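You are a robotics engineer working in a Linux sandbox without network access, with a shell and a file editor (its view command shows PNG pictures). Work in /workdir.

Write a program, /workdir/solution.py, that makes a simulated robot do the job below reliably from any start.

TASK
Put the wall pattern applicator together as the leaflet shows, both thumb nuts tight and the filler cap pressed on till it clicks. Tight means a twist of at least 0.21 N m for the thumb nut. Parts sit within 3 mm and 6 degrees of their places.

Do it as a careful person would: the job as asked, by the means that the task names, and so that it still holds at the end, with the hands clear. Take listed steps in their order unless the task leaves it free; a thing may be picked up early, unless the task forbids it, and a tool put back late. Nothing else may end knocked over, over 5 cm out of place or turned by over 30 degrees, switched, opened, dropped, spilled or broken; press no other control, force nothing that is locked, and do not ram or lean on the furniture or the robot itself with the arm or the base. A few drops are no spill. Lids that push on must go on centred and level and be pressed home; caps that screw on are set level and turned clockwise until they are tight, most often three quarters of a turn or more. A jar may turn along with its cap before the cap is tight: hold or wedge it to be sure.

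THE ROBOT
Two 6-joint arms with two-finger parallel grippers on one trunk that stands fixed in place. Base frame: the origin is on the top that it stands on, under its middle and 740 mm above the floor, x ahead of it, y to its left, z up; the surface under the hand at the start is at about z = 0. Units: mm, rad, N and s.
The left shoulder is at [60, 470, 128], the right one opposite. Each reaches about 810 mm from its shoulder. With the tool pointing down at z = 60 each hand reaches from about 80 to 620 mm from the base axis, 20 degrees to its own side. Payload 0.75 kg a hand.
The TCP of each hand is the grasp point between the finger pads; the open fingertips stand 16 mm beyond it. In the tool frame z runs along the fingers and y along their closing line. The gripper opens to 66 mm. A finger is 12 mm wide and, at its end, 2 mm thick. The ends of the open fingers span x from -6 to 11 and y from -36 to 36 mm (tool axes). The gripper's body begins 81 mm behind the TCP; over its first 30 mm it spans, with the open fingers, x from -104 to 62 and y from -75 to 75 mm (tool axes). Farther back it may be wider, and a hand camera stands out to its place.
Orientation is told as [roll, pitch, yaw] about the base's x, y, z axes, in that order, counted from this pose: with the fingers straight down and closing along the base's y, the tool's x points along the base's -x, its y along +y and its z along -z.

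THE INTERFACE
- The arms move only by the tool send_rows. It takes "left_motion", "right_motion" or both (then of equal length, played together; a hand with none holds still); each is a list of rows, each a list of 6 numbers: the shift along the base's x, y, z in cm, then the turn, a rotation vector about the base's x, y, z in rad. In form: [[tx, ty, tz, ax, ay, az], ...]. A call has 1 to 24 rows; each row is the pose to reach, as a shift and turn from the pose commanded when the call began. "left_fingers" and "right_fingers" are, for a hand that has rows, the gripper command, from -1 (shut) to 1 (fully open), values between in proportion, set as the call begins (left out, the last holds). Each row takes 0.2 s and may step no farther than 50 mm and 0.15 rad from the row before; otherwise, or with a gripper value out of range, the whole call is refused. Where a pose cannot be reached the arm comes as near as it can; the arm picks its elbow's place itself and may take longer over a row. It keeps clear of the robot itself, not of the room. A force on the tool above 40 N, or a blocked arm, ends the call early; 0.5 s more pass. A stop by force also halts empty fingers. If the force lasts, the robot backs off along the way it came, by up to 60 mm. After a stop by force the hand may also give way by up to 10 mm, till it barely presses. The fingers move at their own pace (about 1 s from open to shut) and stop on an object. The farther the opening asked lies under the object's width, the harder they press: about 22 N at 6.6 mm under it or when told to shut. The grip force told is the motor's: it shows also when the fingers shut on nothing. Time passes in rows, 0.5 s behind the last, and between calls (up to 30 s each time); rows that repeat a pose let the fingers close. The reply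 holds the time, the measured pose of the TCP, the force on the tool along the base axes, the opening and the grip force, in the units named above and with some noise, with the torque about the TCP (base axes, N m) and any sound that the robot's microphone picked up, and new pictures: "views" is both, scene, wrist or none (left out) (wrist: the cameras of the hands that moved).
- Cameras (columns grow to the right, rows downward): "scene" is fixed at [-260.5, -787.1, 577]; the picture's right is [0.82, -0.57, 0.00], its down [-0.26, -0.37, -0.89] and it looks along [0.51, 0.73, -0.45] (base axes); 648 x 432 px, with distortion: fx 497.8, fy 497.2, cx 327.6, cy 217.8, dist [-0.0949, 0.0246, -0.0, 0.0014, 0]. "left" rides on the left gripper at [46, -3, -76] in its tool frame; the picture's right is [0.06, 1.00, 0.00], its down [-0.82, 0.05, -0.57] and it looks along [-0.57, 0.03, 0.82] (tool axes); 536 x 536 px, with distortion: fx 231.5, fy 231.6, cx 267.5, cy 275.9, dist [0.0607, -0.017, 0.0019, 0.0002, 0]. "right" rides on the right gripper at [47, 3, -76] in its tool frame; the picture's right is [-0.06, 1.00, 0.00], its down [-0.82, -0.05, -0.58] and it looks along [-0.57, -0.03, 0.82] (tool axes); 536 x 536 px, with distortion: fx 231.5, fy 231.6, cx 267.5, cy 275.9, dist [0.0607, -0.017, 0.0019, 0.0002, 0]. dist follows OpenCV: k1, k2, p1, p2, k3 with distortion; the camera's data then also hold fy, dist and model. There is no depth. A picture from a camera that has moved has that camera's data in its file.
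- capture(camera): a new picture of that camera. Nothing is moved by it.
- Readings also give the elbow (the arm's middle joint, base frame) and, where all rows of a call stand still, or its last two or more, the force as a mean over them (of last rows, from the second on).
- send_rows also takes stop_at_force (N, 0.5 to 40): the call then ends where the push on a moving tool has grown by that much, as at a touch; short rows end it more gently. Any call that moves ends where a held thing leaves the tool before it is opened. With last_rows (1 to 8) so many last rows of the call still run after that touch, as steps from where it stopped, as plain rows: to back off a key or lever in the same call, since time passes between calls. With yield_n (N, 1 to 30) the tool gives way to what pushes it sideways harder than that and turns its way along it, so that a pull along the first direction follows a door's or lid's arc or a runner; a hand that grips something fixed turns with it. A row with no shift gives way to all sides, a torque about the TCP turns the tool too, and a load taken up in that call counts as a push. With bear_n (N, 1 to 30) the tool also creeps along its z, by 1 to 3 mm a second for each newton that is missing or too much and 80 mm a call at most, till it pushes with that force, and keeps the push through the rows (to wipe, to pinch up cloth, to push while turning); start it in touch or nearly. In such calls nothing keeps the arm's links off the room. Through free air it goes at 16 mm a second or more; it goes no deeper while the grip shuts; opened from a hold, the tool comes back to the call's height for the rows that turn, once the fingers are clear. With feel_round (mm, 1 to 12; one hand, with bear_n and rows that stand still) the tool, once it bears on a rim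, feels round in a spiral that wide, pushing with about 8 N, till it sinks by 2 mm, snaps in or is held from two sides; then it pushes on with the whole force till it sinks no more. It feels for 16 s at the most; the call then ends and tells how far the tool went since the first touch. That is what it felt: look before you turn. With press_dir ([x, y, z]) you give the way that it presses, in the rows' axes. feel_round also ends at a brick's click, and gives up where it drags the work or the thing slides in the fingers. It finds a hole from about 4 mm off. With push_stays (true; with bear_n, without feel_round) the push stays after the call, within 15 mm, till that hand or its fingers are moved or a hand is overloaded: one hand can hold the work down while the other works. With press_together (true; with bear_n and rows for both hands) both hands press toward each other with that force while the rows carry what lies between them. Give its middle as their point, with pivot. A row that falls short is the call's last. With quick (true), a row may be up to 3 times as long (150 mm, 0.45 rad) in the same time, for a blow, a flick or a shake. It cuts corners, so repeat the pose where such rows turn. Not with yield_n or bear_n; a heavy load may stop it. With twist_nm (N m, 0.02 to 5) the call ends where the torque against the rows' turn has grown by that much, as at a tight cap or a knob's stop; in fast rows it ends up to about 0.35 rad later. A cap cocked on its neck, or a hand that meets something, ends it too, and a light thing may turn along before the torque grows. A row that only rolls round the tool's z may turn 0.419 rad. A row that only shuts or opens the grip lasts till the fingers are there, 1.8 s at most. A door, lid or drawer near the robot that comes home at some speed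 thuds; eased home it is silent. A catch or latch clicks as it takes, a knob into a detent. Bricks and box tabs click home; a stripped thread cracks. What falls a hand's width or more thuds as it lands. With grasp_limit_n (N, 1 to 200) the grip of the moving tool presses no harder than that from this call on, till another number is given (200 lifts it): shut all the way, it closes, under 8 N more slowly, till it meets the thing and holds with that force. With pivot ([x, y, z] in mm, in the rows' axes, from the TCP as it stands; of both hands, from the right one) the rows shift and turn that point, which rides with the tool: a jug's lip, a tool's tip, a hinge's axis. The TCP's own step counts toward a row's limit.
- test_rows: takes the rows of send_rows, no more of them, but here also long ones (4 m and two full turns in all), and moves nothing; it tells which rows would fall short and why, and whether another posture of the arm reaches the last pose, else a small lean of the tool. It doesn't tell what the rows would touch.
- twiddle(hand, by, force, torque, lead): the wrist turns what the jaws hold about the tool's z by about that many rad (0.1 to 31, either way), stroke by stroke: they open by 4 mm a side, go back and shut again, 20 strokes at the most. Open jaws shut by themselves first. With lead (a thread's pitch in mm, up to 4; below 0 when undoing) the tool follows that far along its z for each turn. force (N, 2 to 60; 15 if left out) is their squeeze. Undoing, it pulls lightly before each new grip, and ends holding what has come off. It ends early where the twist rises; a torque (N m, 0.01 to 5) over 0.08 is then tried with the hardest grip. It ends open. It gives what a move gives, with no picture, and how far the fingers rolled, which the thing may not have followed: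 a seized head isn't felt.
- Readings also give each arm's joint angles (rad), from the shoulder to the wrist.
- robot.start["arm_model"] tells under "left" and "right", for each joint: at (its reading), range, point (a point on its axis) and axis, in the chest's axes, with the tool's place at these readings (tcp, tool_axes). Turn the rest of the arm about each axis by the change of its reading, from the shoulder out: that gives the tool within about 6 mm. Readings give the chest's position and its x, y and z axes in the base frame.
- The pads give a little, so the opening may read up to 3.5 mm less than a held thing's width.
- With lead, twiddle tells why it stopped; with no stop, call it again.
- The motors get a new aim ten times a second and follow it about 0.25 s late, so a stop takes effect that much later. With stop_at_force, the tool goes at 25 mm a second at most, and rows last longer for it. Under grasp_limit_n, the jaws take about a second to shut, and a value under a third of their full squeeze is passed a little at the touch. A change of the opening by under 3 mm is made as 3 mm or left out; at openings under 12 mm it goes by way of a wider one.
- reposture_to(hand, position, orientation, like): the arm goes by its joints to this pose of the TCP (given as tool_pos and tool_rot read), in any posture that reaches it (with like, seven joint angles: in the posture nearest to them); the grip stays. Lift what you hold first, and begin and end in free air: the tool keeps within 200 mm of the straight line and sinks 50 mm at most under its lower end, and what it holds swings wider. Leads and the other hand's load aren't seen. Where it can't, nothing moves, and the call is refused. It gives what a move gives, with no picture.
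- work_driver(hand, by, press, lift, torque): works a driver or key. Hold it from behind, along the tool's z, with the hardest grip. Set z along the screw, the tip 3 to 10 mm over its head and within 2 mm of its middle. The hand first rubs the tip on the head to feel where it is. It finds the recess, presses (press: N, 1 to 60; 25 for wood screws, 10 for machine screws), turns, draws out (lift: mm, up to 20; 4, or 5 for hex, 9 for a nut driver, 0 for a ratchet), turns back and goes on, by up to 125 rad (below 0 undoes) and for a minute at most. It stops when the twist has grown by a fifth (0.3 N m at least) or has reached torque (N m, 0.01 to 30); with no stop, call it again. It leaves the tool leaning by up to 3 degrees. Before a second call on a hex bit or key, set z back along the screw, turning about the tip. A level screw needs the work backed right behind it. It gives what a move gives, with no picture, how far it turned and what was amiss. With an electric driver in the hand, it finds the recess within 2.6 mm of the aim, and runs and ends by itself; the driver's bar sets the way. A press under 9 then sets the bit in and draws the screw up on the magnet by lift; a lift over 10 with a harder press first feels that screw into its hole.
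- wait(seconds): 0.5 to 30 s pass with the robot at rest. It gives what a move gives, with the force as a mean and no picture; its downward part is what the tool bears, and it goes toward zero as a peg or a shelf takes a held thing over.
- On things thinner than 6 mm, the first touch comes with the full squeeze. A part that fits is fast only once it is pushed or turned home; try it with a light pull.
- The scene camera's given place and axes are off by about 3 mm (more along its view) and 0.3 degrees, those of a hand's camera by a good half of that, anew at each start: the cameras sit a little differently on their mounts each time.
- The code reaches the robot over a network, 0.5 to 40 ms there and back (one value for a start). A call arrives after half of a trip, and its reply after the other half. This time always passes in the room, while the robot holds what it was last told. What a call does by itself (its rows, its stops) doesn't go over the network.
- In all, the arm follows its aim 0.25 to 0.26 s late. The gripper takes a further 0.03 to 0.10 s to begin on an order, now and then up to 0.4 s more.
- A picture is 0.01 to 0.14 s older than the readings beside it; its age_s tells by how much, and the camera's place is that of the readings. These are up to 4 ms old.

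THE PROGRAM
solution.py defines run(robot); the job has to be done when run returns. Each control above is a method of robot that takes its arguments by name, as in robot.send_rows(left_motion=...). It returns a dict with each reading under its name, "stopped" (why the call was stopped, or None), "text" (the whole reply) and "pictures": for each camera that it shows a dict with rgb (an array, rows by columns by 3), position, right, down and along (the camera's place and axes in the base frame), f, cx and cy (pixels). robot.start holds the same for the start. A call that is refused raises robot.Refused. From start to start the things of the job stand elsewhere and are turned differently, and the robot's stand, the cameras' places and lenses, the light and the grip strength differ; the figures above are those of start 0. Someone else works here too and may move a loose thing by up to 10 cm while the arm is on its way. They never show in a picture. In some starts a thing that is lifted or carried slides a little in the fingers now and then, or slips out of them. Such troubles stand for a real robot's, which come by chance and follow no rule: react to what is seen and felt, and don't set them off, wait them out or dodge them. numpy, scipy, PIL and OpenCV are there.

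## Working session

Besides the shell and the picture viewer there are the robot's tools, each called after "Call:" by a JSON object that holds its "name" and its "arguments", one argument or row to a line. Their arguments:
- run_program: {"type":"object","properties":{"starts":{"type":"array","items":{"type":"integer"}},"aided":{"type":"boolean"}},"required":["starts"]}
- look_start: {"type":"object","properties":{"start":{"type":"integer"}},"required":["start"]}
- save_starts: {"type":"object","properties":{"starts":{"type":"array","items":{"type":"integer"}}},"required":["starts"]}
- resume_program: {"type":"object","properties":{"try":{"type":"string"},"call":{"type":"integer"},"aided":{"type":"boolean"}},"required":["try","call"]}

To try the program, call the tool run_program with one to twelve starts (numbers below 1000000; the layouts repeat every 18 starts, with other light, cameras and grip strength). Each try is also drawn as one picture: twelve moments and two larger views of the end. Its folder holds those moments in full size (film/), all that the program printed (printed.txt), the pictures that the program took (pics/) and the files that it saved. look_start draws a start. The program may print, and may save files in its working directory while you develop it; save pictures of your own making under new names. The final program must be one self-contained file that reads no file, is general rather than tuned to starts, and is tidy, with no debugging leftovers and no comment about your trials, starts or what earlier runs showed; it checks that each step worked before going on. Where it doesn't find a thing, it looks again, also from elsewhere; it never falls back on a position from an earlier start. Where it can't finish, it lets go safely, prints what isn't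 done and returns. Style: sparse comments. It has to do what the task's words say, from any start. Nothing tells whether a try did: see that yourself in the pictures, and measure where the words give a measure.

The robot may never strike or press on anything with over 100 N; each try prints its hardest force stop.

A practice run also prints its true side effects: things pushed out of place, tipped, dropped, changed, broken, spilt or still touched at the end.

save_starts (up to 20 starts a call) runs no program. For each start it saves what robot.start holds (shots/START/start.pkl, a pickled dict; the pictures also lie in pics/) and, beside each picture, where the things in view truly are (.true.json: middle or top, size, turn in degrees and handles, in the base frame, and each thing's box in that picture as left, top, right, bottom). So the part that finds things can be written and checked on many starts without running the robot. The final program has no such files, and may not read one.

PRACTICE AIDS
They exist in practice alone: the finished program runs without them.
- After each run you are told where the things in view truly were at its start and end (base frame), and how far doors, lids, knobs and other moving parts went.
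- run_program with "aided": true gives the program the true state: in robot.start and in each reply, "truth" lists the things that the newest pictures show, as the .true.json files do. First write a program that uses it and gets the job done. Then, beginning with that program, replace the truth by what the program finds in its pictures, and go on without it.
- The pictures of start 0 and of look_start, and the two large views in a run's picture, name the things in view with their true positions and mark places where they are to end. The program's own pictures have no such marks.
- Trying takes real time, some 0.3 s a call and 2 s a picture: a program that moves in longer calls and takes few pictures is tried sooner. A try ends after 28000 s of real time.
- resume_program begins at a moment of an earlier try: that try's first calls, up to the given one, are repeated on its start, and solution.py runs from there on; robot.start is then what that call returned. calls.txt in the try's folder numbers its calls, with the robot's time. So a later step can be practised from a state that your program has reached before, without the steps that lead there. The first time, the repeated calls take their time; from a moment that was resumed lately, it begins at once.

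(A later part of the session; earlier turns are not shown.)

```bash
    near = [shift(*middle + z * Z) @ turn(a * Z) @ shift(*-middle) @ part.pose for a in swings for z in range(-8, 9, 4)]
    far = [shift(z=z) @ foot @ stance for stance in kind.stances for z in (-3, 3)]

    def fitted(M, tilt, reaches=(4, 3, 2, 1.5)):
        return fit(shape, M, views, [4, 4, 4, tilt, tilt, 0.2], reaches, blinds, shift(*apply(M, shape.middle)))

    guesses = search(shape, near, views, 14, 1) + search(shape, far, views, 14, 1, 4)
    best = max((fitted(M, 0.005) for M in guesses), key=evidence)
    pivot = shift(*apply(best.pose, shape.middle)) @ placed(foot, (0, 0, 0))
    tips = [(0, 0), (0.2, 0), (-0.2, 0)] + [(0, k * (0.05 if kind.long else 0.2)) for k in (-1, 1)]
    tipped = [pivot @ turn((*tip, 0)) @ inv(pivot) @ best.pose for tip in tips]
    tipped = max((fitted(M, 0.2, (7, 5, 3, 2, 1.5)) for M in tipped), key=evidence)
    if evidence(tipped) > 1.12 * evidence(best):
        best = tipped
    return best._replace(pose=min((best.pose @ twin for twin in kind.twins), key=lambda M: apart(M, part.pose)[1]))
'''
open('/workdir/p/6_find.py','w').write(s)
E
cat > p/7_job.py <<'E'


# ---------------------------------------------------------------- the job

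STEPS = [*((BLOCK, shift(x, s * RAIL, 44)) for s in (1, -1) for x in (52, 0, -52)),
         (SPONGE, shift(0, 0, 60.5)), (PATTERN, shift(-52, 0, 60.5)), (SCOOP, shift(52, 0, 60.5)),
         (WIPER, shift(SLOT, 0, 40.5)),
         *((BAR, shift(0, s * RAIL, 70)) for s in (1, -1)),
         *((NUT, shift(STUD, s * RAIL, 80)) for s in (1, -1)),
         (CAP, shift(*NECK, TOP))]
SURVEY = [(-15, 260, 0), (35, 200, 0), (85, 240, 0), (88, 410, 0), (60, 400, 0), (52, 480, 25), (30, 480, 25),
          (25, 400, 0), (5, 440, 25)]
FRAME_VIEWS = [(330, 10, 0, 0), (250, 15, -18, -50), (240, 0, 10, -100), (260, 35, 0, -20),
               (250, 15, 18, 50), (240, 0, -10, 100), (240, 20, 0, 150)]
Move = namedtuple("Move", "cost arm hold end")


def rest_pose(arm):
    return around_shoulder(arm, -25, 210, 300)


class Job:
    def __init__(self, robot):
        self.arms = [Arm(robot, side) for side in SIDE]
        self.parts = [Part(kind) for kind, _ in STEPS] + [Part(STAND)]
        self.frame, self.clutter = None, []
        self.letdowns = []  # where a kind of part seemed to be and was not

    def known(self, *but):
        return [part for part in self.parts if part.known and part not in but]

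    def things(self, *but):
        fixed = [(TRUNK, np.eye(4)), (FRAME, self.frame), (SURROUNDINGS, self.frame)]
        return fixed + [(part.shape, part.pose) for part in self.known(*but)] + [(c, np.eye(4)) for c in self.clutter]

    def blinds(self, *but):
        return [solid for part in self.known(*but) for solid in moved(part.shape.solids, part.pose)]

    # ---- getting to know the place

    def survey(self, arm):
        views = []
        for azimuth, radius, tilt in SURVEY:
            arm.swing(arm.solve(around_shoulder(arm, azimuth, radius, 300, tilt)), opening=66)
            views.append(arm.look())
        arm.swing(arm.solve(rest_pose(arm)))
        return views

    def prepare(self):
        for arm in self.arms:
            arm.swing(arm.solve(rest_pose(arm)), opening=66)
        survey, closer = [], []
        for arm in self.arms:
            survey += self.survey(arm)
            find_mount(arm, survey[-len(SURVEY):])
        for view in survey:
            view.update()
        rough = frame_outline(survey)
        if rough is None:
            raise Trouble("the frame is not to be seen")
        guesses = [rough @ turn(k * math.pi / 2 * Z) @ shift(-26) for k in range(4)]
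        for arm in self.arms:
            for distance, tilt, lean, spin in FRAME_VIEWS:
                q = viewpoint(arm, rough[:3, 3] + TOP * Z, distance, tilt, lean, spin)
                if q is not None:
                    arm.swing(q)
                    closer.append(arm.look())
                    seen = sight_frame(closer[-1], guesses, len(arm.sightings) < 3)
                    if seen is not None:
                        self.frame = calibrate(self.arms, seen if self.frame is None else self.frame)
                        guesses = [self.frame]
            arm.swing(arm.solve(rest_pose(arm)))
            arm.parked = True
            if len(arm.sightings) < 3:
                raise Trouble("the frame is not recognised")
        for view in survey:
            view.update()
            if view.shows(apply(self.frame, FRAME.points)).mean() > 0.5:
                sight_frame(view, guesses, False)
        self.frame = calibrate(self.arms, self.frame)
        for view in survey + closer:
            view.update()
        self.take_stock(Overview(survey + closer))

    def take_stock(self, overview):
        for kind in SPONGE, PATTERN, SCOOP, STAND, WIPER, BAR, CAP, NUT, BLOCK:
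            self.identify([part for part in self.parts if part.kind is kind and not part.known], overview)
        self.clutter = overview.clutter(self.things())

    def identify(self, missing, overview, raised=()):
        """Gives the missing parts, all of one kind, the likeliest poses that no known part explains."""
        if not missing:
            return
        kind, blinds = missing[0].kind, moved(FRAME.solids, self.frame)
        found = candidates(kind, len(missing), overview, (*kind.lifts, *raised), self.things(), blinds)
        for stand in self.known():
            if kind is WIPER and stand.kind is STAND:
                score, pose = recognise(kind, [stand.pose @ shift(z=5.5) @ kind.rests[0]], overview.views, blinds)
                found.append((score + 0.15, pose))
        found = [(merit - 0.15 * sum(k is kind and norm(at - M[:3, 3]) < 20 for k, at in self.letdowns), M)
                 for merit, M in found]
        for merit, pose in sorted(found, key=lambda pair: -pair[0]):
            others = [part for part in self.known() if part.kind is not STAND or kind is not WIPER]
            if missing and merit > 0.62 and not any(Part(kind, pose).meets(other) for other in others):
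                part, *missing = missing
                part.pose, part.known = pose, True
                trace_log("found", kind.name, merit, part.middle, pose[2, :3], truth_near(part.middle))
                for shape in self.clutter:
                    shape.cloud = shape.cloud[norm(shape.cloud - part.middle, axis=1) > part.shape.radius + 12]

    def seek(self, part):
        """Looks for a part round where it last was, then all over the table."""
        heights = (20, 45, 60, 85)
        if part.pose is not None:
            point, views = part.middle * [1, 1, 0], []
            arm = min(self.arms, key=lambda arm: norm(point - shoulder(arm.side)))
            for distance, tilt, lean, spin in (320, 0, 0, 0), (280, 10, -15, -70), (280, 10, 15, 70):
                q = viewpoint(arm, point, distance, tilt, lean, spin)
                if q is not None and room(arm.tool(q), 66, self.things()) > 20:
                    self.travel(arm, arm.tool(q), opening=66)
                    views.append(arm.look())
            if views:
                self.identify([part], Overview(views, point[:2], (240, 240)), heights)
        if not part.known:
            for arm in self.arms:
                self.park(arm)
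            self.identify([part], Overview([view for arm in self.arms for view in self.survey(arm)]), heights)
        if not part.known:
            part.pose = None
            raise Trouble("it is nowhere to be seen")

    # ---- moving about

    def aloft(self, arm, tool, height):
        """The pose above this one, with hand and load at that height, drawn in as the reach needs it."""
        points = [*finger_corners(arm.width), PALM_CORNERS]
        if arm.load:
            points.append(apply(arm.held, arm.load.shape.cloud))
        M = shift(z=max(0, height - apply(tool, np.concatenate(points))[:, 2].min())) @ tool
        inward = -turn(heading(arm, tool[:3, 3]) * Z)[:3, 0]
        for back in range(0, 200, 8):
            for way in inward, -inward:
                if arm.solve(shift(*back * way) @ M, 0.05) is not None:
                    return shift(*back * way) @ M
        raise Trouble("out of reach")

    def route(self, arm, goal):
        things = self.things(arm.load) + [(OTHER_HAND, other.tool()) for other in self.arms if other is not arm]
        for height in 108, 150, 210, 280:
            up, over = self.aloft(arm, arm.tool(), height), self.aloft(arm, goal, height)
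            first, last = arm.solve(up, 0.05), arm.solve(over, 0.05)
            for inward in 0, 0.3, 0.6:
                via = (first + last) / 2 + inward * np.array([0, -1, 1, 0, 0, 0])
                across = arm.arc(first, via)[:-2] + arm.arc(via, last) if inward else arm.arc(first, last)
                if all(self.clear(arm, arm.tool(q), things) for q in across):
                    return arm.straight(arm.tool(), up)[:-2] + across[:-1] + arm.straight(over, goal)
        raise Trouble("no clear way")

    def clear(self, arm, tool, things):
        if room(tool, arm.width, things) < 5:
            return False
        if arm.load:
            points = apply(tool @ arm.held, arm.load.shape.cloud[::5])
            return all(clearance(shape.solids, apply(inv(M), points)) > 9 for shape, M in things)
        return True

    def park(self, arm):
        if not arm.parked:
            arm.follow(self.route(arm, rest_pose(arm)))
            arm.parked = True

    def travel(self, arm, goal, **options):
        for other in self.arms:
            if other is not arm and not other.load:
                self.park(other)
        path = self.route(arm, goal)
        arm.parked = False
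        arm.follow(path, **options)

    # ---- planning

    def moves(self, choice, ends):
        """Every way of either arm to use one of these holds at one of these poses, easiest first."""
        tools = [(hold, end, end @ hold.pose) for hold in choice for end in ends]
        found = [Move(cost + hold.cost, arm, hold, end) for hold, end, tool in tools
                 if tool[2, 2] < -0.55 and abs(tool[2, 1]) < 0.65
                 for arm in self.arms if (cost := strain(arm, tool)) is not None]
        return sorted(found, key=lambda move: move.cost)

    def roomy(self, part, move, seated=False):
        tool, things = move.end @ move.hold.pose, self.things(part)
        if seated:
            return passable(shift(z=part.kind.loose) @ tool, move.hold.width + 3, things, 0.5)
        return passable(tool, move.hold.width + 8, things, 1.0)

    def takes(self, part):
        """The moves that could pick the part up; an arm that is already there keeps its way."""
        found = []
        for move in self.moves(part.kind.holds, [part.pose]):
            distance, angle = apart(move.arm.tool(), part.pose @ move.hold.pose)
            found.append(move._replace(cost=move.cost + min(0.5, distance / 1000 + angle)))
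        return sorted(found, key=lambda move: move.cost)

    def straight_in(self, part, takes, puts):
        """The easiest move that both picks the part up and seats it, or None."""
        take = {(move.arm, id(move.hold)): move for move in takes}
        pairs = [(take[put.arm, id(put.hold)], put) for put in puts if (put.arm, id(put.hold)) in take]
        blocked = set()
        for first, put in sorted(pairs, key=lambda pair: pair[0].cost + pair[1].cost):
            if first.cost + put.cost - put.hold.cost < 5.5 and id(put.hold) not in blocked:
                if not self.roomy(part, first):
                    blocked.add(id(put.hold))
                elif self.roomy(part, put, True):
                    return put
        return None

    def some(self, part, moves, count, seated=False):
        return list(itertools.islice((move for move in moves if self.roomy(part, move, seated)), count))

    def relay(self, part, takes, puts):
        """The move to a free spot from which the part is easier to seat, turning it upright on the way."""
        def usable(hold, rest):
            tool = rest @ hold.pose
            return tool[2, 2] < -0.55 and abs(tool[2, 1]) < 0.55 and room(tool, hold.width + 8, []) > 1

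        kind, spots = part.kind, self.spots(part)
        for level, rest in enumerate(kind.steady):
            if level and rest[2, 2] < part.pose[2, 2] - 0.5:
                break
            firsts = self.some(part, (move for move in takes if usable(move.hold, rest)), 10)
            seconds = self.some(part, puts, 6, True) if level == 0 else [
                Move(hold.cost, arm, hold, None) for hold in kind.holds for arm in self.arms if usable(hold, rest)
                and any(usable(hold, other) for other in kind.steady if other[2, 2] > rest[2, 2] + 0.5)][:12]
            options = []
            for spot, yaw in itertools.product(spots if firsts else [], range(0, 360, 30)):
                pose = shift(*spot) @ turn(yaw * DEG * Z) @ rest
                both = [[move._replace(cost=move.cost + cost, end=pose) for move in moves
                         if (cost := strain(move.arm, pose @ move.hold.pose)) is not None] for moves in (firsts, seconds)]
                if all(both):
                    options.append([min(moves, key=lambda move: move.cost) for moves in both])
            for leave, fetch in sorted(options, key=lambda pair: pair[0].cost + pair[1].cost):
                if self.roomy(part, leave) and self.roomy(part, fetch):
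                    return leave
        raise Trouble("there is no way to hold it")

    def meeting(self, part, takes, puts):
        """The moves of the two arms that pass the wiper from one to the other."""
        takes, puts, options = self.some(part, takes, 8), self.some(part, puts, 24, True), []
        pairs = [(take, put) for take in takes for put in puts if take.arm is not put.arm
                 and abs(apply(take.hold.pose, 12 * Z)[1] - apply(put.hold.pose, 12 * Z)[1]) > 50
                 and room(shift(z=500) @ take.hold.pose, 66, [(OTHER_HAND, shift(z=500) @ put.hold.pose)]) > 10]
        for (take, put), spot, yaw, roll in itertools.product(pairs[:12], self.spots(part, 0)[:6], range(0, 360, 20),
                                                              (-90, -45, 45, 90)):
            pose = shift(*spot, 160) @ turn(yaw * DEG * Z) @ turn(roll * DEG * Y)
            costs = [strain(move.arm, pose @ move.hold.pose) for move in (take, put)]
            if None not in costs:
                options.append((take.cost + put.cost + sum(costs) + 2 * max(costs), pose, take, put))
        for _, pose, take, put in sorted(options, key=lambda option: option[0]):
            if all(room(pose @ move.hold.pose, 66, self.things(part)) > 20 for move in (take, put)):
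                return take._replace(end=pose), put
        raise Trouble("there is no way to hold it")

    def spots(self, part, margin=25):
        """Free places on the table that lie well within both arms' reach."""
        cloud = np.concatenate([apply(M, shape.cloud) for shape, M in self.things(part)])
        cloud = cloud[(cloud[:, 2] < 120) & (cloud[:, 2] > (0 if margin else 50)), :2]
        grid = [np.array(p, float) for p in itertools.product(range(80, 460, 20), range(-340, 341, 20))]
        grid.sort(key=lambda p: norm(p - (60, 0)) + 0.5 * abs(p[1]))
        spots = []
        for p in grid:
            if all(norm(p - other) > 50 for other in spots) and norm(cloud - p, axis=1).min() > part.shape.radius + margin:
                spots.append(p)
        return spots[:16]

    # ---- handling

    def sight(self, arm, part, tool):
        """Measures the part from two places on the way down to it."""
        sides = ((50, 30), (50, -30), (50, 0)) if part.kind.long else ((0, 60), (0, -60), (50, 0), (-50, 0))
        places = [shift(z=65) @ tool @ shift(x, y, -15) for x, y in (*sides, (0, 0))]
        aside = [M for M in places if arm.solve(M) is not None and room(M, 66, self.things()) > 15]
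        views = []
        for M in aside[:1] + [shift(z=35) @ tool]:
            if views:
                arm.line(M)
            else:
                self.travel(arm, M, opening=66)
            views.append(arm.look())
        found = measure(part, views, self.blinds(part))
        trace_log("pick", part, views[-1], found, log(inv(part.pose) @ found.pose))
        if found.score < 0.55:
            part.known = False
            self.letdowns.append((part.kind, part.pose[:3, 3]))
            raise Trouble("it is not where it was")
        part.pose = found.pose

    def pick(self, arm, part, hold, way=None):
        tool = part.pose @ hold.pose
        way = way_out(tool) if way is None else way
        openings = [min(66, hold.width + more) for more in (16, 12, 8)]
        opening = max(openings, key=lambda w: min(4, round(room(tool, w, self.things(part)), 1)))
        above = (apply(part.pose, part.shape.cloud) @ way).max() - apply(tool, 16.6 * Z) @ way
        above = min(above, 24) + 3 if opening < hold.width + 16 else 12
        arm.line(shift(*(above + 5) * way) @ tool, 10, opening=opening)
        miss = arm.align(shift(*above * way) @ tool, 12 * Z, 0.8)
        edgewise = hold.width > 40 and part.kind is WIPER  # the thin blade is caught only with the tips on the table
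        arm.slide(-(above + miss @ way + 5 * edgewise) * way)
        if edgewise:
            arm.relax()
        arm.grip(0)
        trace_log("gripped", arm.width, arm.squeeze, log(inv(tool) @ arm.tool()))
        if not hold.width - 4 < arm.width < hold.width + 2:
            arm.grip(opening)
            raise Trouble("the grip missed")
        slip = log(shift(z=-12) @ inv(arm.tool()) @ tool @ shift(z=12)) * [1, 0, 1, 0, 1, 0]
        arm.load, arm.hold, arm.held = part, hold, shift(z=12) @ exp(slip) @ shift(z=-12) @ inv(hold.pose)

    def see_load(self, arm, view):
        """Measures how the part sits in the fingers."""
        part, pads = arm.load, view.tool @ shift(2, 0, 11)
        options = dict(blinds=moved(FRAME.solids, self.frame), axes=pads)
        guess = view.tool @ arm.held
        found = fit(part.shape, guess, [view], [0.4, 0.2, 0.4, 0.006, 0.015, 0.006], (3, 2, 1.5), **options)
        if found.score < 0.8 or part.kind.long:
            swing = 0.04 if part.kind.long else 0.15
            slides = [pads @ shift(x, 0, z) @ turn(k * swing * Y) @ inv(pads) @ guess
                      for x in (-3, 0, 3) for z in (-3, 0, 3) for k in range(-2, 3)]
            other = best_fit(part.shape, slides, [view], [2, 0.2, 2, 0.006, 0.1, 0.006], **options)
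            trace_log("slide?", part, view, other, log(inv(pads) @ other.pose @ inv(guess) @ pads))
            if other.score > found.score + 0.12:
                found = other
        trace_log("load", part, view, found, log(inv(pads) @ found.pose @ inv(guess) @ pads))
        arm.held = inv(view.tool) @ found.pose
        part.pose = found.pose

    def see_frame(self, view):
        found = fit(FRAME, self.frame, [view], [1.5, 1.5, 1.5, 0.004, 0.004, 0.004], blinds=self.blinds(),
                    axes=placed(np.eye(4), view.tool[:3, 3]))
        trace_log("frame", None, view, found, log(inv(view.tool) @ found.pose @ inv(self.frame) @ view.tool))
        return found.pose

    def release(self, arm, gap, way=None):
        arm.load = None
        arm.grip(arm.hold.width + gap)
        arm.withdraw(30, way)

    def put_down(self, arm, pose):
        part = arm.load
        self.travel(arm, shift(z=20) @ pose @ inv(arm.held))
        self.see_load(arm, arm.look())
        arm.line(shift(z=8) @ pose @ inv(arm.held), 10)
        for _ in range(6):
            before = part.pose[2, 3]
            arm.slide(-2.5 * Z)
            if before - part.pose[2, 3] < 1.2 and part.pose[2, 3] - pose[2, 3] < 4:
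                break
        trace_log("put", part.pose[:3, 3] - pose[:3, 3], arm.force)
        arm.relax()
        self.release(arm, 12)
        part.pose = placed(pose, part.pose[:3, 3])

    def hand_over(self, giver, pose, taker, hold):
        part = giver.load
        self.travel(giver, pose @ inv(giver.held))
        self.see_load(giver, giver.look())
        tool = part.pose @ hold.pose
        self.travel(taker, tool @ shift(30, 0, -90), opening=66)
        views = [taker.look()]
        taker.line(tool @ shift(z=-35))
        views.append(taker.look())
        guesses = [part.pose @ shift(x, y, z) for x, y, z in itertools.product((-4, 0, 4), repeat=3)]
        found = best_fit(part.shape, guesses, views, [4, 4, 4, 0.03, 0.1, 0.03], axes=part.pose @ shift(z=30),
                         blinds=moved(finger_solids(giver.width), giver.tool()))
        trace_log("offered", part, views[-1], found, log(inv(part.pose) @ found.pose))
        if found.score > 0.5:
            part.pose = found.pose
        self.pick(taker, part, hold, -(part.pose @ hold.pose)[:3, 2])
        giver.load = None
        giver.grip(66)
        giver.withdraw(60, -giver.tool()[:3, 2])
        taker.withdraw(30, -taker.tool()[:3, 2])

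    def fetch(self, part, seat):
        """Takes the part in a grip that suits its seat; returns the arm and the seat as turned for that grip."""
        puts = self.moves(part.kind.grips, [self.frame @ seat @ twin for twin in part.kind.twins])
        sighted = None
        for _ in range(14):
            if not part.known:
                self.seek(part)
            takes = self.takes(part)
            move = put = self.straight_in(part, takes, puts)
            if put is None and part.kind is WIPER:
                move, put = self.meeting(part, takes, puts)
            elif put is None:
                move = self.relay(part, takes, puts)
            tool = part.pose @ move.hold.pose
            trace_log("plan", part.kind.name, move is put, move.arm.side, move.cost, tool[2, :3], move.end[:3, 3], move.end[2, :3])
            distance, angle = apart(move.arm.tool(), tool)
            if sighted is not move.arm or distance > 60 or angle > 0.6:
                self.sight(move.arm, part, tool)
                sighted = move.arm
                continue
            self.pick(move.arm, part, move.hold)
            move.arm.withdraw(25)
            if put is None:
                self.put_down(move.arm, move.end)
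                sighted = None
                continue
            if put is not move:
                self.hand_over(move.arm, move.end, put.arm, put.hold)
            return put.arm, inv(self.frame) @ put.end
        raise Trouble("there is no way to bring it")

    # ---- putting parts in

    def line_up(self, arm, seat):
        """Brings the load above its seat and returns that seat as seen from there."""
        height = arm.load.kind.entry
        self.travel(arm, shift(z=height + 14) @ self.frame @ seat @ inv(arm.held))
        view = arm.look()
        self.see_load(arm, view)
        goal = self.see_frame(view) @ seat
        arm.line(shift(z=height + 7) @ goal @ inv(arm.held), 10)
        return goal

    def insert(self, arm, seat):
        """Gets the load started in its seat and returns where that seat is."""
        part, entry = arm.load, arm.load.kind.entry
        for k, offset in enumerate([(0, 0), (0, 0), (1.3, 0), (-1.3, 0), (0, 1.3), (0, -1.3)]):
            if k % 3 == 0:
                goal = self.line_up(arm, seat)
            miss = arm.align(shift(*offset, entry + 2.5) @ goal @ inv(arm.held), arm.held[:3, 3],
                             angle=min(0.02, 0.5 / part.shape.radius))
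            trace_log("aligned", miss, log(inv(goal) @ part.pose)[3:] / DEG)
            arm.slide(-(7.5 + miss[2]) * Z)
            trace_log("entered", log(inv(goal) @ part.pose) * [1, 1, 1, 57, 57, 57], arm.force)
            if part.pose[2, 3] - goal[2, 3] > entry - 2.5 and part.kind in (WIPER, BAR):
                self.feel(arm, goal)
            if part.pose[2, 3] - goal[2, 3] < entry - 2.5:
                return goal
            arm.line(shift(z=entry + 7) @ goal @ inv(arm.held), 10)
        raise Trouble("it does not go in")

    def feel(self, arm, goal):
        """Rubs the load on the rim of its seat until it drops in."""
        arm.send([arm.command] * 2, bear_n=6, feel_round=4, press_dir=[0, 0, -1])
        trace_log("felt", log(inv(goal) @ arm.load.pose) * [1, 1, 1, 57, 57, 57], arm.force, say(arm))

    def sink(self, arm, goal):
        part = arm.load
        arm.slide((goal[2, 3] + part.kind.loose - part.pose[2, 3]) * Z)
        trace_log("sunk", log(inv(goal) @ part.pose) * [1, 1, 1, 57, 57, 57], arm.force)
        if part.kind in (SPONGE, PATTERN, SCOOP):  # a collar may rest on the frame's wall
            start = shift(z=-2) @ goal @ inv(arm.held)
            arm.follow([arm.solve(shift(*y * goal[:3, 1]) @ start, 0.07) for y in (0, 1, 2, 3, 3, 1, -1, -2, -3, -3, -1, 0, 0)])
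            trace_log("rubbed", log(inv(goal) @ part.pose) * [1, 1, 1, 57, 57, 57], arm.force)
        for _ in range(2):
            if part.pose[2, 3] - goal[2, 3] > part.kind.loose + 1.5:
                arm.slide(-3 * Z)
                trace_log("more", log(inv(goal) @ part.pose) * [1, 1, 1, 57, 57, 57], arm.force)
        arm.relax()

    def screw_down(self, arm, goal):
        """Runs the nut down its stud stroke by stroke and tightens it."""
        nut, width, way = arm.load, arm.hold.width, SIDE[arm.side]
        arm.slide(-5 * Z)
        arm.load, nut.pose, turned = None, goal, 0
        for _ in range(14):
            start = arm.q[5]
            try:
                arm.roll(2.7 - way * start, 0.4 if turned < 27 else 0.23, twist_nm=0.15)
            except Trouble:
                if "torque" not in str(arm.stopped):
                    raise
            met, turned = arm.stopped, turned + abs(arm.q[5] - start)
            trace_log("stroke", turned, apply(inv(goal) @ arm.tool(), 16.6 * Z), arm.width, arm.twist, met)
            if met or turned < 6:
                arm.relax()
            arm.grip(width + 12)
            arm.roll(-2.7 - way * arm.q[5], 0.4)
            if met or norm(apply(inv(goal) @ arm.tool(), 16.6 * Z)[:2]) > 2:
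                upright = placed(turn(np.cross(arm.tool()[:3, 2], -Z)) @ arm.tool(), goal[:3, 3] + 25 * Z)
                arm.align(upright, 12 * Z, 0.7)
            arm.grip(0)
            if arm.width < width - 4:
                raise Trouble("the nut is not between the fingers")
            if met and self.tighten(arm):
                return
        raise Trouble("the nut does not get tight")

    def tighten(self, arm):
        """Winds the wrist up against the nut; tells whether the nut took the whole twist."""
        for _ in range(10):
            arm.send([arm.command @ turn(0.015 * Z)] * 3)
            trace_log("twist", arm.twist, arm.q[5] * 1e3)
            if arm.twist > 0.4:
                arm.relax()
                return True
        return False

    def press_home(self, arm, cap, goal):
        """Presses on the middle of the cap with the shut fingertips until it clicks."""
        top, azimuth = goal[:3, 3] + 18 * Z, heading(arm, goal[:3, 3])
        ways = [placed(outward(azimuth, tilt * DEG), top) @ shift(*-FINGER[1]) for tilt in (15, 25, 35)]
        tool = next((M for M in ways if (cost := strain(arm, M)) is not None and cost < 2), ways[-1])
        self.travel(arm, shift(z=20) @ tool, opening=0)
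        arm.align(shift(z=5) @ tool, FINGER[1])
        arm.slide(-7 * Z)
        try:
            while "heard" not in arm.text and arm.force[2] < 37 and apply(arm.tool(), FINGER[1])[2] > top[2] - 9:
                arm.play([arm.aim() + arm.spring(FINGER[1], -4 * Z)] * 3)
                trace_log("press", apply(arm.tool(), FINGER[1]) - top, arm.force, say(arm))
        except Trouble:
            pass
        clicked = "snap" in arm.text or "click" in arm.text
        arm.relax()
        arm.withdraw(35)
        arm.grip(66)
        return clicked

    def check(self, arm, part, seat):
        """Looks whether the part sits in its seat."""
        view = arm.look()
        goal = self.see_frame(view) @ seat
        blinds = moved(FRAME.solids, self.frame) + self.blinds(part)
        found = best_fit(part.shape, [shift(z=z) @ goal for z in (0, 3, 6)], [view], [0.6, 0.6, 4, 0.03, 0.03, 0.02],
                         blinds=blinds)
        trace_log("seen", part, view, found, log(inv(goal) @ found.pose))
        trace_log("truth", truth_near(part.middle))
        part.pose = self.frame @ seat

    def seat(self, part, seat):
        arm, seat = self.fetch(part, seat)
        goal = self.insert(arm, seat)
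        if part.kind is NUT:
            self.screw_down(arm, goal)
        else:
            self.sink(arm, goal)
        self.release(arm, 6)
        if part.kind is CAP and not any(self.press_home(arm, part, goal) for _ in range(3)):
            raise Trouble("it does not click")
        self.check(arm, part, seat)
        part.seated = True

    def mount(self, kind, seat):
        """Puts a part of that kind into the seat, trying again after a mishap."""
        point = apply(self.frame @ seat, (0, 0, 0))
        for attempt in range(8):
            loose = [part for part in self.parts if part.kind is kind and not part.seated]
            part = min(loose, key=lambda part: (part.known, norm(part.middle - point) if part.known else 0))
            try:
                return self.seat(part, seat)
            except Trouble as trouble:
                trace_log("TROUBLE", kind.name, trouble)
                if attempt == 7:
                    raise
                self.empty_hands()

    def empty_hands(self):
        """Backs the hands out and sets down what they hold."""
        for arm in self.arms:
            try:
                if not arm.parked:
                    arm.relax()
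                    if not arm.load:
                        arm.grip(min(66, arm.width + 8))
                    arm.withdraw(35)
                if arm.load:
                    self.set_aside(arm)
            except Trouble as trouble:
                trace_log("TROUBLE in empty_hands", trouble)

    def set_aside(self, arm):
        part = arm.load
        rest = max(part.kind.rests, key=lambda M: -(M @ inv(arm.held))[2, 2] + 0.3 * M[2, 2])
        ends = [shift(*spot) @ turn(yaw * DEG * Z) @ rest for spot in self.spots(part) for yaw in range(0, 360, 30)]
        for move in self.some(part, (move for move in self.moves([arm.hold], ends) if move.arm is arm), 1):
            self.put_down(arm, move.end)
E
cat > p/8_run.py <<'E'


def run(robot):
    job, done = Job(robot), 0
    try:
        job.prepare()
        for kind, seat in STEPS:
            job.mount(kind, seat)
            done += 1
    except Trouble as trouble:
        print(f"Stopped: {trouble}. Not done:", ", ".join(kind.name for kind, _ in STEPS[done:]))
        job.empty_hands()
    for arm in job.arms:
        if job.frame is not None:
            job.park(arm)
E
cat > dev0.py <<'E'


import pickle, traceback
np.set_printoptions(precision=2, suppress=True, linewidth=170)
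class Tap:
    """records every call"""
    def __init__(s, robot):
        s.r = robot; s.start = robot.start; s.Refused = robot.Refused; s.calls = [('start', {}, s.strip(robot.start))]
    def strip(s, d):
        d = dict(d)
        if d.get('pictures'): d['pictures'] = {k: {**v, 'rgb': cv2.imencode('.png', v['rgb'])[1]} for k, v in d['pictures'].items()}
        return d
    def __getattr__(s, name):
        def f(**kw):
            r = getattr(s.r, name)(**kw); s.calls.append((name, kw, s.strip(r))); return r
        return f
LOG = []; TAP = [None]; TXT = []; SNAPS = {}
def trace_log(tag, *a):
    n = len(TAP[0].calls) - 1 if TAP[0] else 0
    if len(a) > 2 and isinstance(a[1], View):
        part, v, f = a[:3]
        LOG.append((n, tag, part.kind.name if part else 'frame', v.arm.side, v.tool, v.pose, v.width, f.pose))
        a = (part.kind.name if part else '', 'score %.2f/%d' % (f.score, f.count), *[x * [1, 1, 1, 57.3, 57.3, 57.3] for x in a[3:]])
    TXT.append(' '.join([str(n), tag] + [('%.2f' % x if isinstance(x, float) else str(x)) for x in a]))
KINDS = {'bearing block': BLOCK, 'keeper bar': BAR, 'paint wiper': WIPER, 'thumb nut': NUT, 'filler cap': CAP, 'pattern roller': PATTERN, 'sponge roller': SPONGE, 'scoop roller': SCOOP}
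def say(arm): return [l for l in arm.text.split('\n') if not l.startswith(('left_', 'right_', 'chest', 'left j', 'right j', 't:'))]
def truth_near(point):
    T = [c[2]['truth'] for c in TAP[0].calls if 'truth' in c[2]][-32:] if TAP[0] else []
    for some in T[::-1]:
        t = min(some, key=lambda t: norm(np.array(t['centre']) - point), default=None)
        if t and norm(np.array(t['centre']) - point) < 25: return '%s %s yaw %s tilt %s' % (t['name'], t['centre'], t['yaw'], t['tilt'])
def snapshot(job):
    return dict(frame=job.frame.tolist(), parts=[(None if p.pose is None else p.pose.tolist(), p.known, p.seated) for p in job.parts],
                arms=[dict(fix=a.fix.tolist(), mount=a.mount.tolist(), command=a.command.tolist(), parked=a.parked) for a in job.arms],
                clutter=[c.cloud.astype(int).tolist() for c in job.clutter])
def restore(robot, S):
    job = Job.__new__(Job); job.frame = np.array(S['frame']); job.arms = []; job.letdowns = []; job.clutter = []
    job.parts = [Part(kind) for kind, _ in STEPS] + [Part(STAND)]
    for p, (M, known, seated) in zip(job.parts, S['parts']): p.pose, p.known, p.seated = None if M is None else np.array(M), known, seated
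    for c in S['clutter']:
        if c: job.clutter.append(Shape(1)); job.clutter[-1].cloud = np.array(c, float)
    for side, A in zip(SIDE, S['arms']):
        a = Arm.__new__(Arm); a.robot, a.side = robot, side; a.read(robot.start); a.checks = 2; a.sightings = []; a.load = a.hold = a.held = None
        a.fix, a.mount, a.command, a.parked = np.array(A['fix']), np.array(A['mount']), np.array(A['command']), A['parked']; job.arms.append(a)
    return job
_mount = Job.mount
def mount(job, kind, seat):
    C = TAP[0].calls; n = max(k for k, c in enumerate(C) if c[0] != 'capture'); step = next(k for k, s in enumerate(STEPS) if s[1] is seat)
    SNAPS[step] = dict(snapshot(job), call=n, step=step); trace_log('STEP', step, kind.name, 't', C[n][2]['t'])
    return _mount(job, kind, seat)
Job.mount = mount
def logged(main):
    def run(robot):
        robot = TAP[0] = Tap(robot)
        try: main(robot)
        except Exception: trace_log('CRASH', traceback.format_exc())
        finally: open('log.txt', 'w').write('\n'.join(TXT) + '\n'); pickle.dump((robot.calls, (LOG, SNAPS)), open('log.pkl', 'wb'))
    return run
run = logged(run)
E
python3 build.py dev0.py
cat > rp.py <<'E'
from rl import *
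import src,time,os
exec(open('dev0.py').read(),src.__dict__)
from src import *
class Replay:
    """replays a log; motion calls are matched loosely: jump to the reading before the next capture"""
    Refused=KeyError
    def __init__(s,calls): s.calls=calls[:1];s.all=calls;s.start=calls[0][2];s.n=0
    def nextcap(s): return next((n for n in range(s.n+1,len(s.all)) if s.all[n][0]=='capture'),len(s.all))
    def send_rows(s,**kw):
        side='left' if 'left_motion' in kw else 'right';n=s.nextcap()
        return [c for c in s.all[:n] if c[0]!='capture'][-1][2]
    def capture(s,**kw):
        s.n=s.nextcap();s.calls=s.all[:s.n+1];assert s.all[s.n][1]==kw;return s.all[s.n][2]
def views_at(job,calls,ns):
    A={a.side:a for a in job.arms};V=[]
    for n in ns:
        a=A[calls[n][1]['camera']];a.read([c for c in calls[:n] if c[0]!='capture'][-1][2]);V.append(View(a,calls[n][2]['pictures'][a.side]))
    return V
def job_at(run,step):
    calls,(LOG,S)=load(run);r=Replay(calls);r.start=calls[S[step]['call']][2];return restore(r,S[step]),calls,LOG
E
cat > t1.py <<'E'
# offline: stock-taking on the survey runs -> v/stock_<run>.pkl
from rp import *
import sys
run=sys.argv[1];calls,_=load(run);r=src.TAP[0]=Replay(calls);job=Job(r);t=time.time();job.prepare()
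pickle.dump((snapshot(job),calls[-1][2]),open(f'v/stock_{run}.pkl','wb'))
bad=[l for l in src.TXT if 'None' in l and 'stand' not in l]
print(run[-3:],'%ds'%(time.time()-t),'unknown',[p.kind.name for p in job.parts if not p.known],bad,[l[9:50] for l in src.TXT if 'found wiper 0' in l or 'found wiper 1' in l],sum(len(c.cloud) for c in job.clutter),[(p.kind.name,p.pose[2,2].round(1)) for p in job.parts if p.known and p.pose[2,2]<.95])
E
(ls runs | grep -E '^02[23]_' | xargs -P2 -n1 env OMP_NUM_THREADS=1 python3 t1.py) 2>&1 | tail -18 | cut -c1-330
```

```text
100 28s unknown [] [] ['wiper 0.83 [ 462.23 -210.49   28.03] [ 0.'] 11268 []
101 29s unknown [] [] ['wiper 0.88 [ 409.06 -159.85   28.01] [0. '] 15802 []
102 28s unknown [] [] ['wiper 0.71 [ 467.98 -207.84   28.04] [0.0'] 12966 []
103 29s unknown [] [] ['wiper 0.75 [ 393.83 -184.45    4.61] [0.9'] 13733 [('wiper', np.float64(0.1))]
104 28s unknown [] [] ['wiper 0.74 [ 460.23 -214.84   28.  ] [0.0'] 12097 [('keeper bar', np.float64(0.9))]
105 29s unknown [] [] ['wiper 0.73 [ 467.79 -209.32   28.  ] [-0.'] 12290 []
106 29s unknown [] [] ['wiper 0.93 [ 231.49 -301.77    4.68] [0.9'] 14410 [('wiper', np.float64(0.1))]
107 28s unknown [] [] ['wiper 0.80 [ 452.32 -316.29   28.  ] [-0.'] 12046 []
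108 29s unknown ['wiper'] [] [] 12260 []
109 30s unknown [] [] ['wiper 0.88 [ 557.32 -286.41    4.52] [ 0.'] 11243 [('wiper', np.float64(0.1))]
110 30s unknown [] [] ['wiper 0.75 [ 460.75 -314.92   28.05] [-0.'] 14477 []
111 30s unknown [] [] ['wiper 1.02 [518.18 -95.25   4.72] [0.99 0'] 15146 [('wiper', np.float64(0.1))]
112 29s unknown [] [] ['wiper 0.71 [ 453.42 -210.69   28.01] [ 0.'] 13376 []
113 29s unknown [] [] ['wiper 0.67 [ 458.23 -212.5    27.91] [0.0'] 12579 [('keeper bar', np.float64(0.9))]
114 30s unknown [] [] ['wiper 0.89 [ 573.93 -170.73    4.66] [ 0.'] 18551 [('wiper', np.float64(0.1))]
115 29s unknown [] [] ['wiper 0.83 [ 358.57 -209.01    4.64] [ 0.'] 16289 [('wiper', np.float64(0.1))]
116 30s unknown [] [] ['wiper 0.91 [ 563.92 -284.9     4.49] [0.9'] 10468 [('wiper', np.float64(0.1))]
117 29s unknown [] [] ['wiper 0.98 [ 471.29 -314.99    4.71] [ 0.'] 16666 [('wiper', np.float64(0.1))]
```

```bash
cd /workdir && ls && wc -l p/*.py dev0.py
```

```text
a1.py
a2.py
a3.py
a4.py
a5.py
a6.py
base0.py
build.py
cache.py
cal.py
cam_004_start0.pkl
cam_006_start0.pkl
cam_006_start13.pkl
dev0.py
dev_a.py
dev_b.py
dev_c.py
dev_d.py
dev_h.py
dev_s.py
dev_state.py
eng.py
logs.py
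m3.py
m9.py
mont.py
off.py
old
p
pics
plot.py
rl.py
rp.py
runs
sag.py
sh.py
shots
sight_014_start0.pkl
solution.py
src.py
start0
state.py
t1.py
t2.py
t3.py
v
z.py
  128 p/0_base.py
  182 p/1_arm.py
  329 p/2_view.py
  105 p/3_parts.py
   97 p/4_calib.py
  140 p/5_plan.py
  131 p/6_find.py
  578 p/7_job.py
   15 p/8_run.py
   59 dev0.py
 1764 total
```

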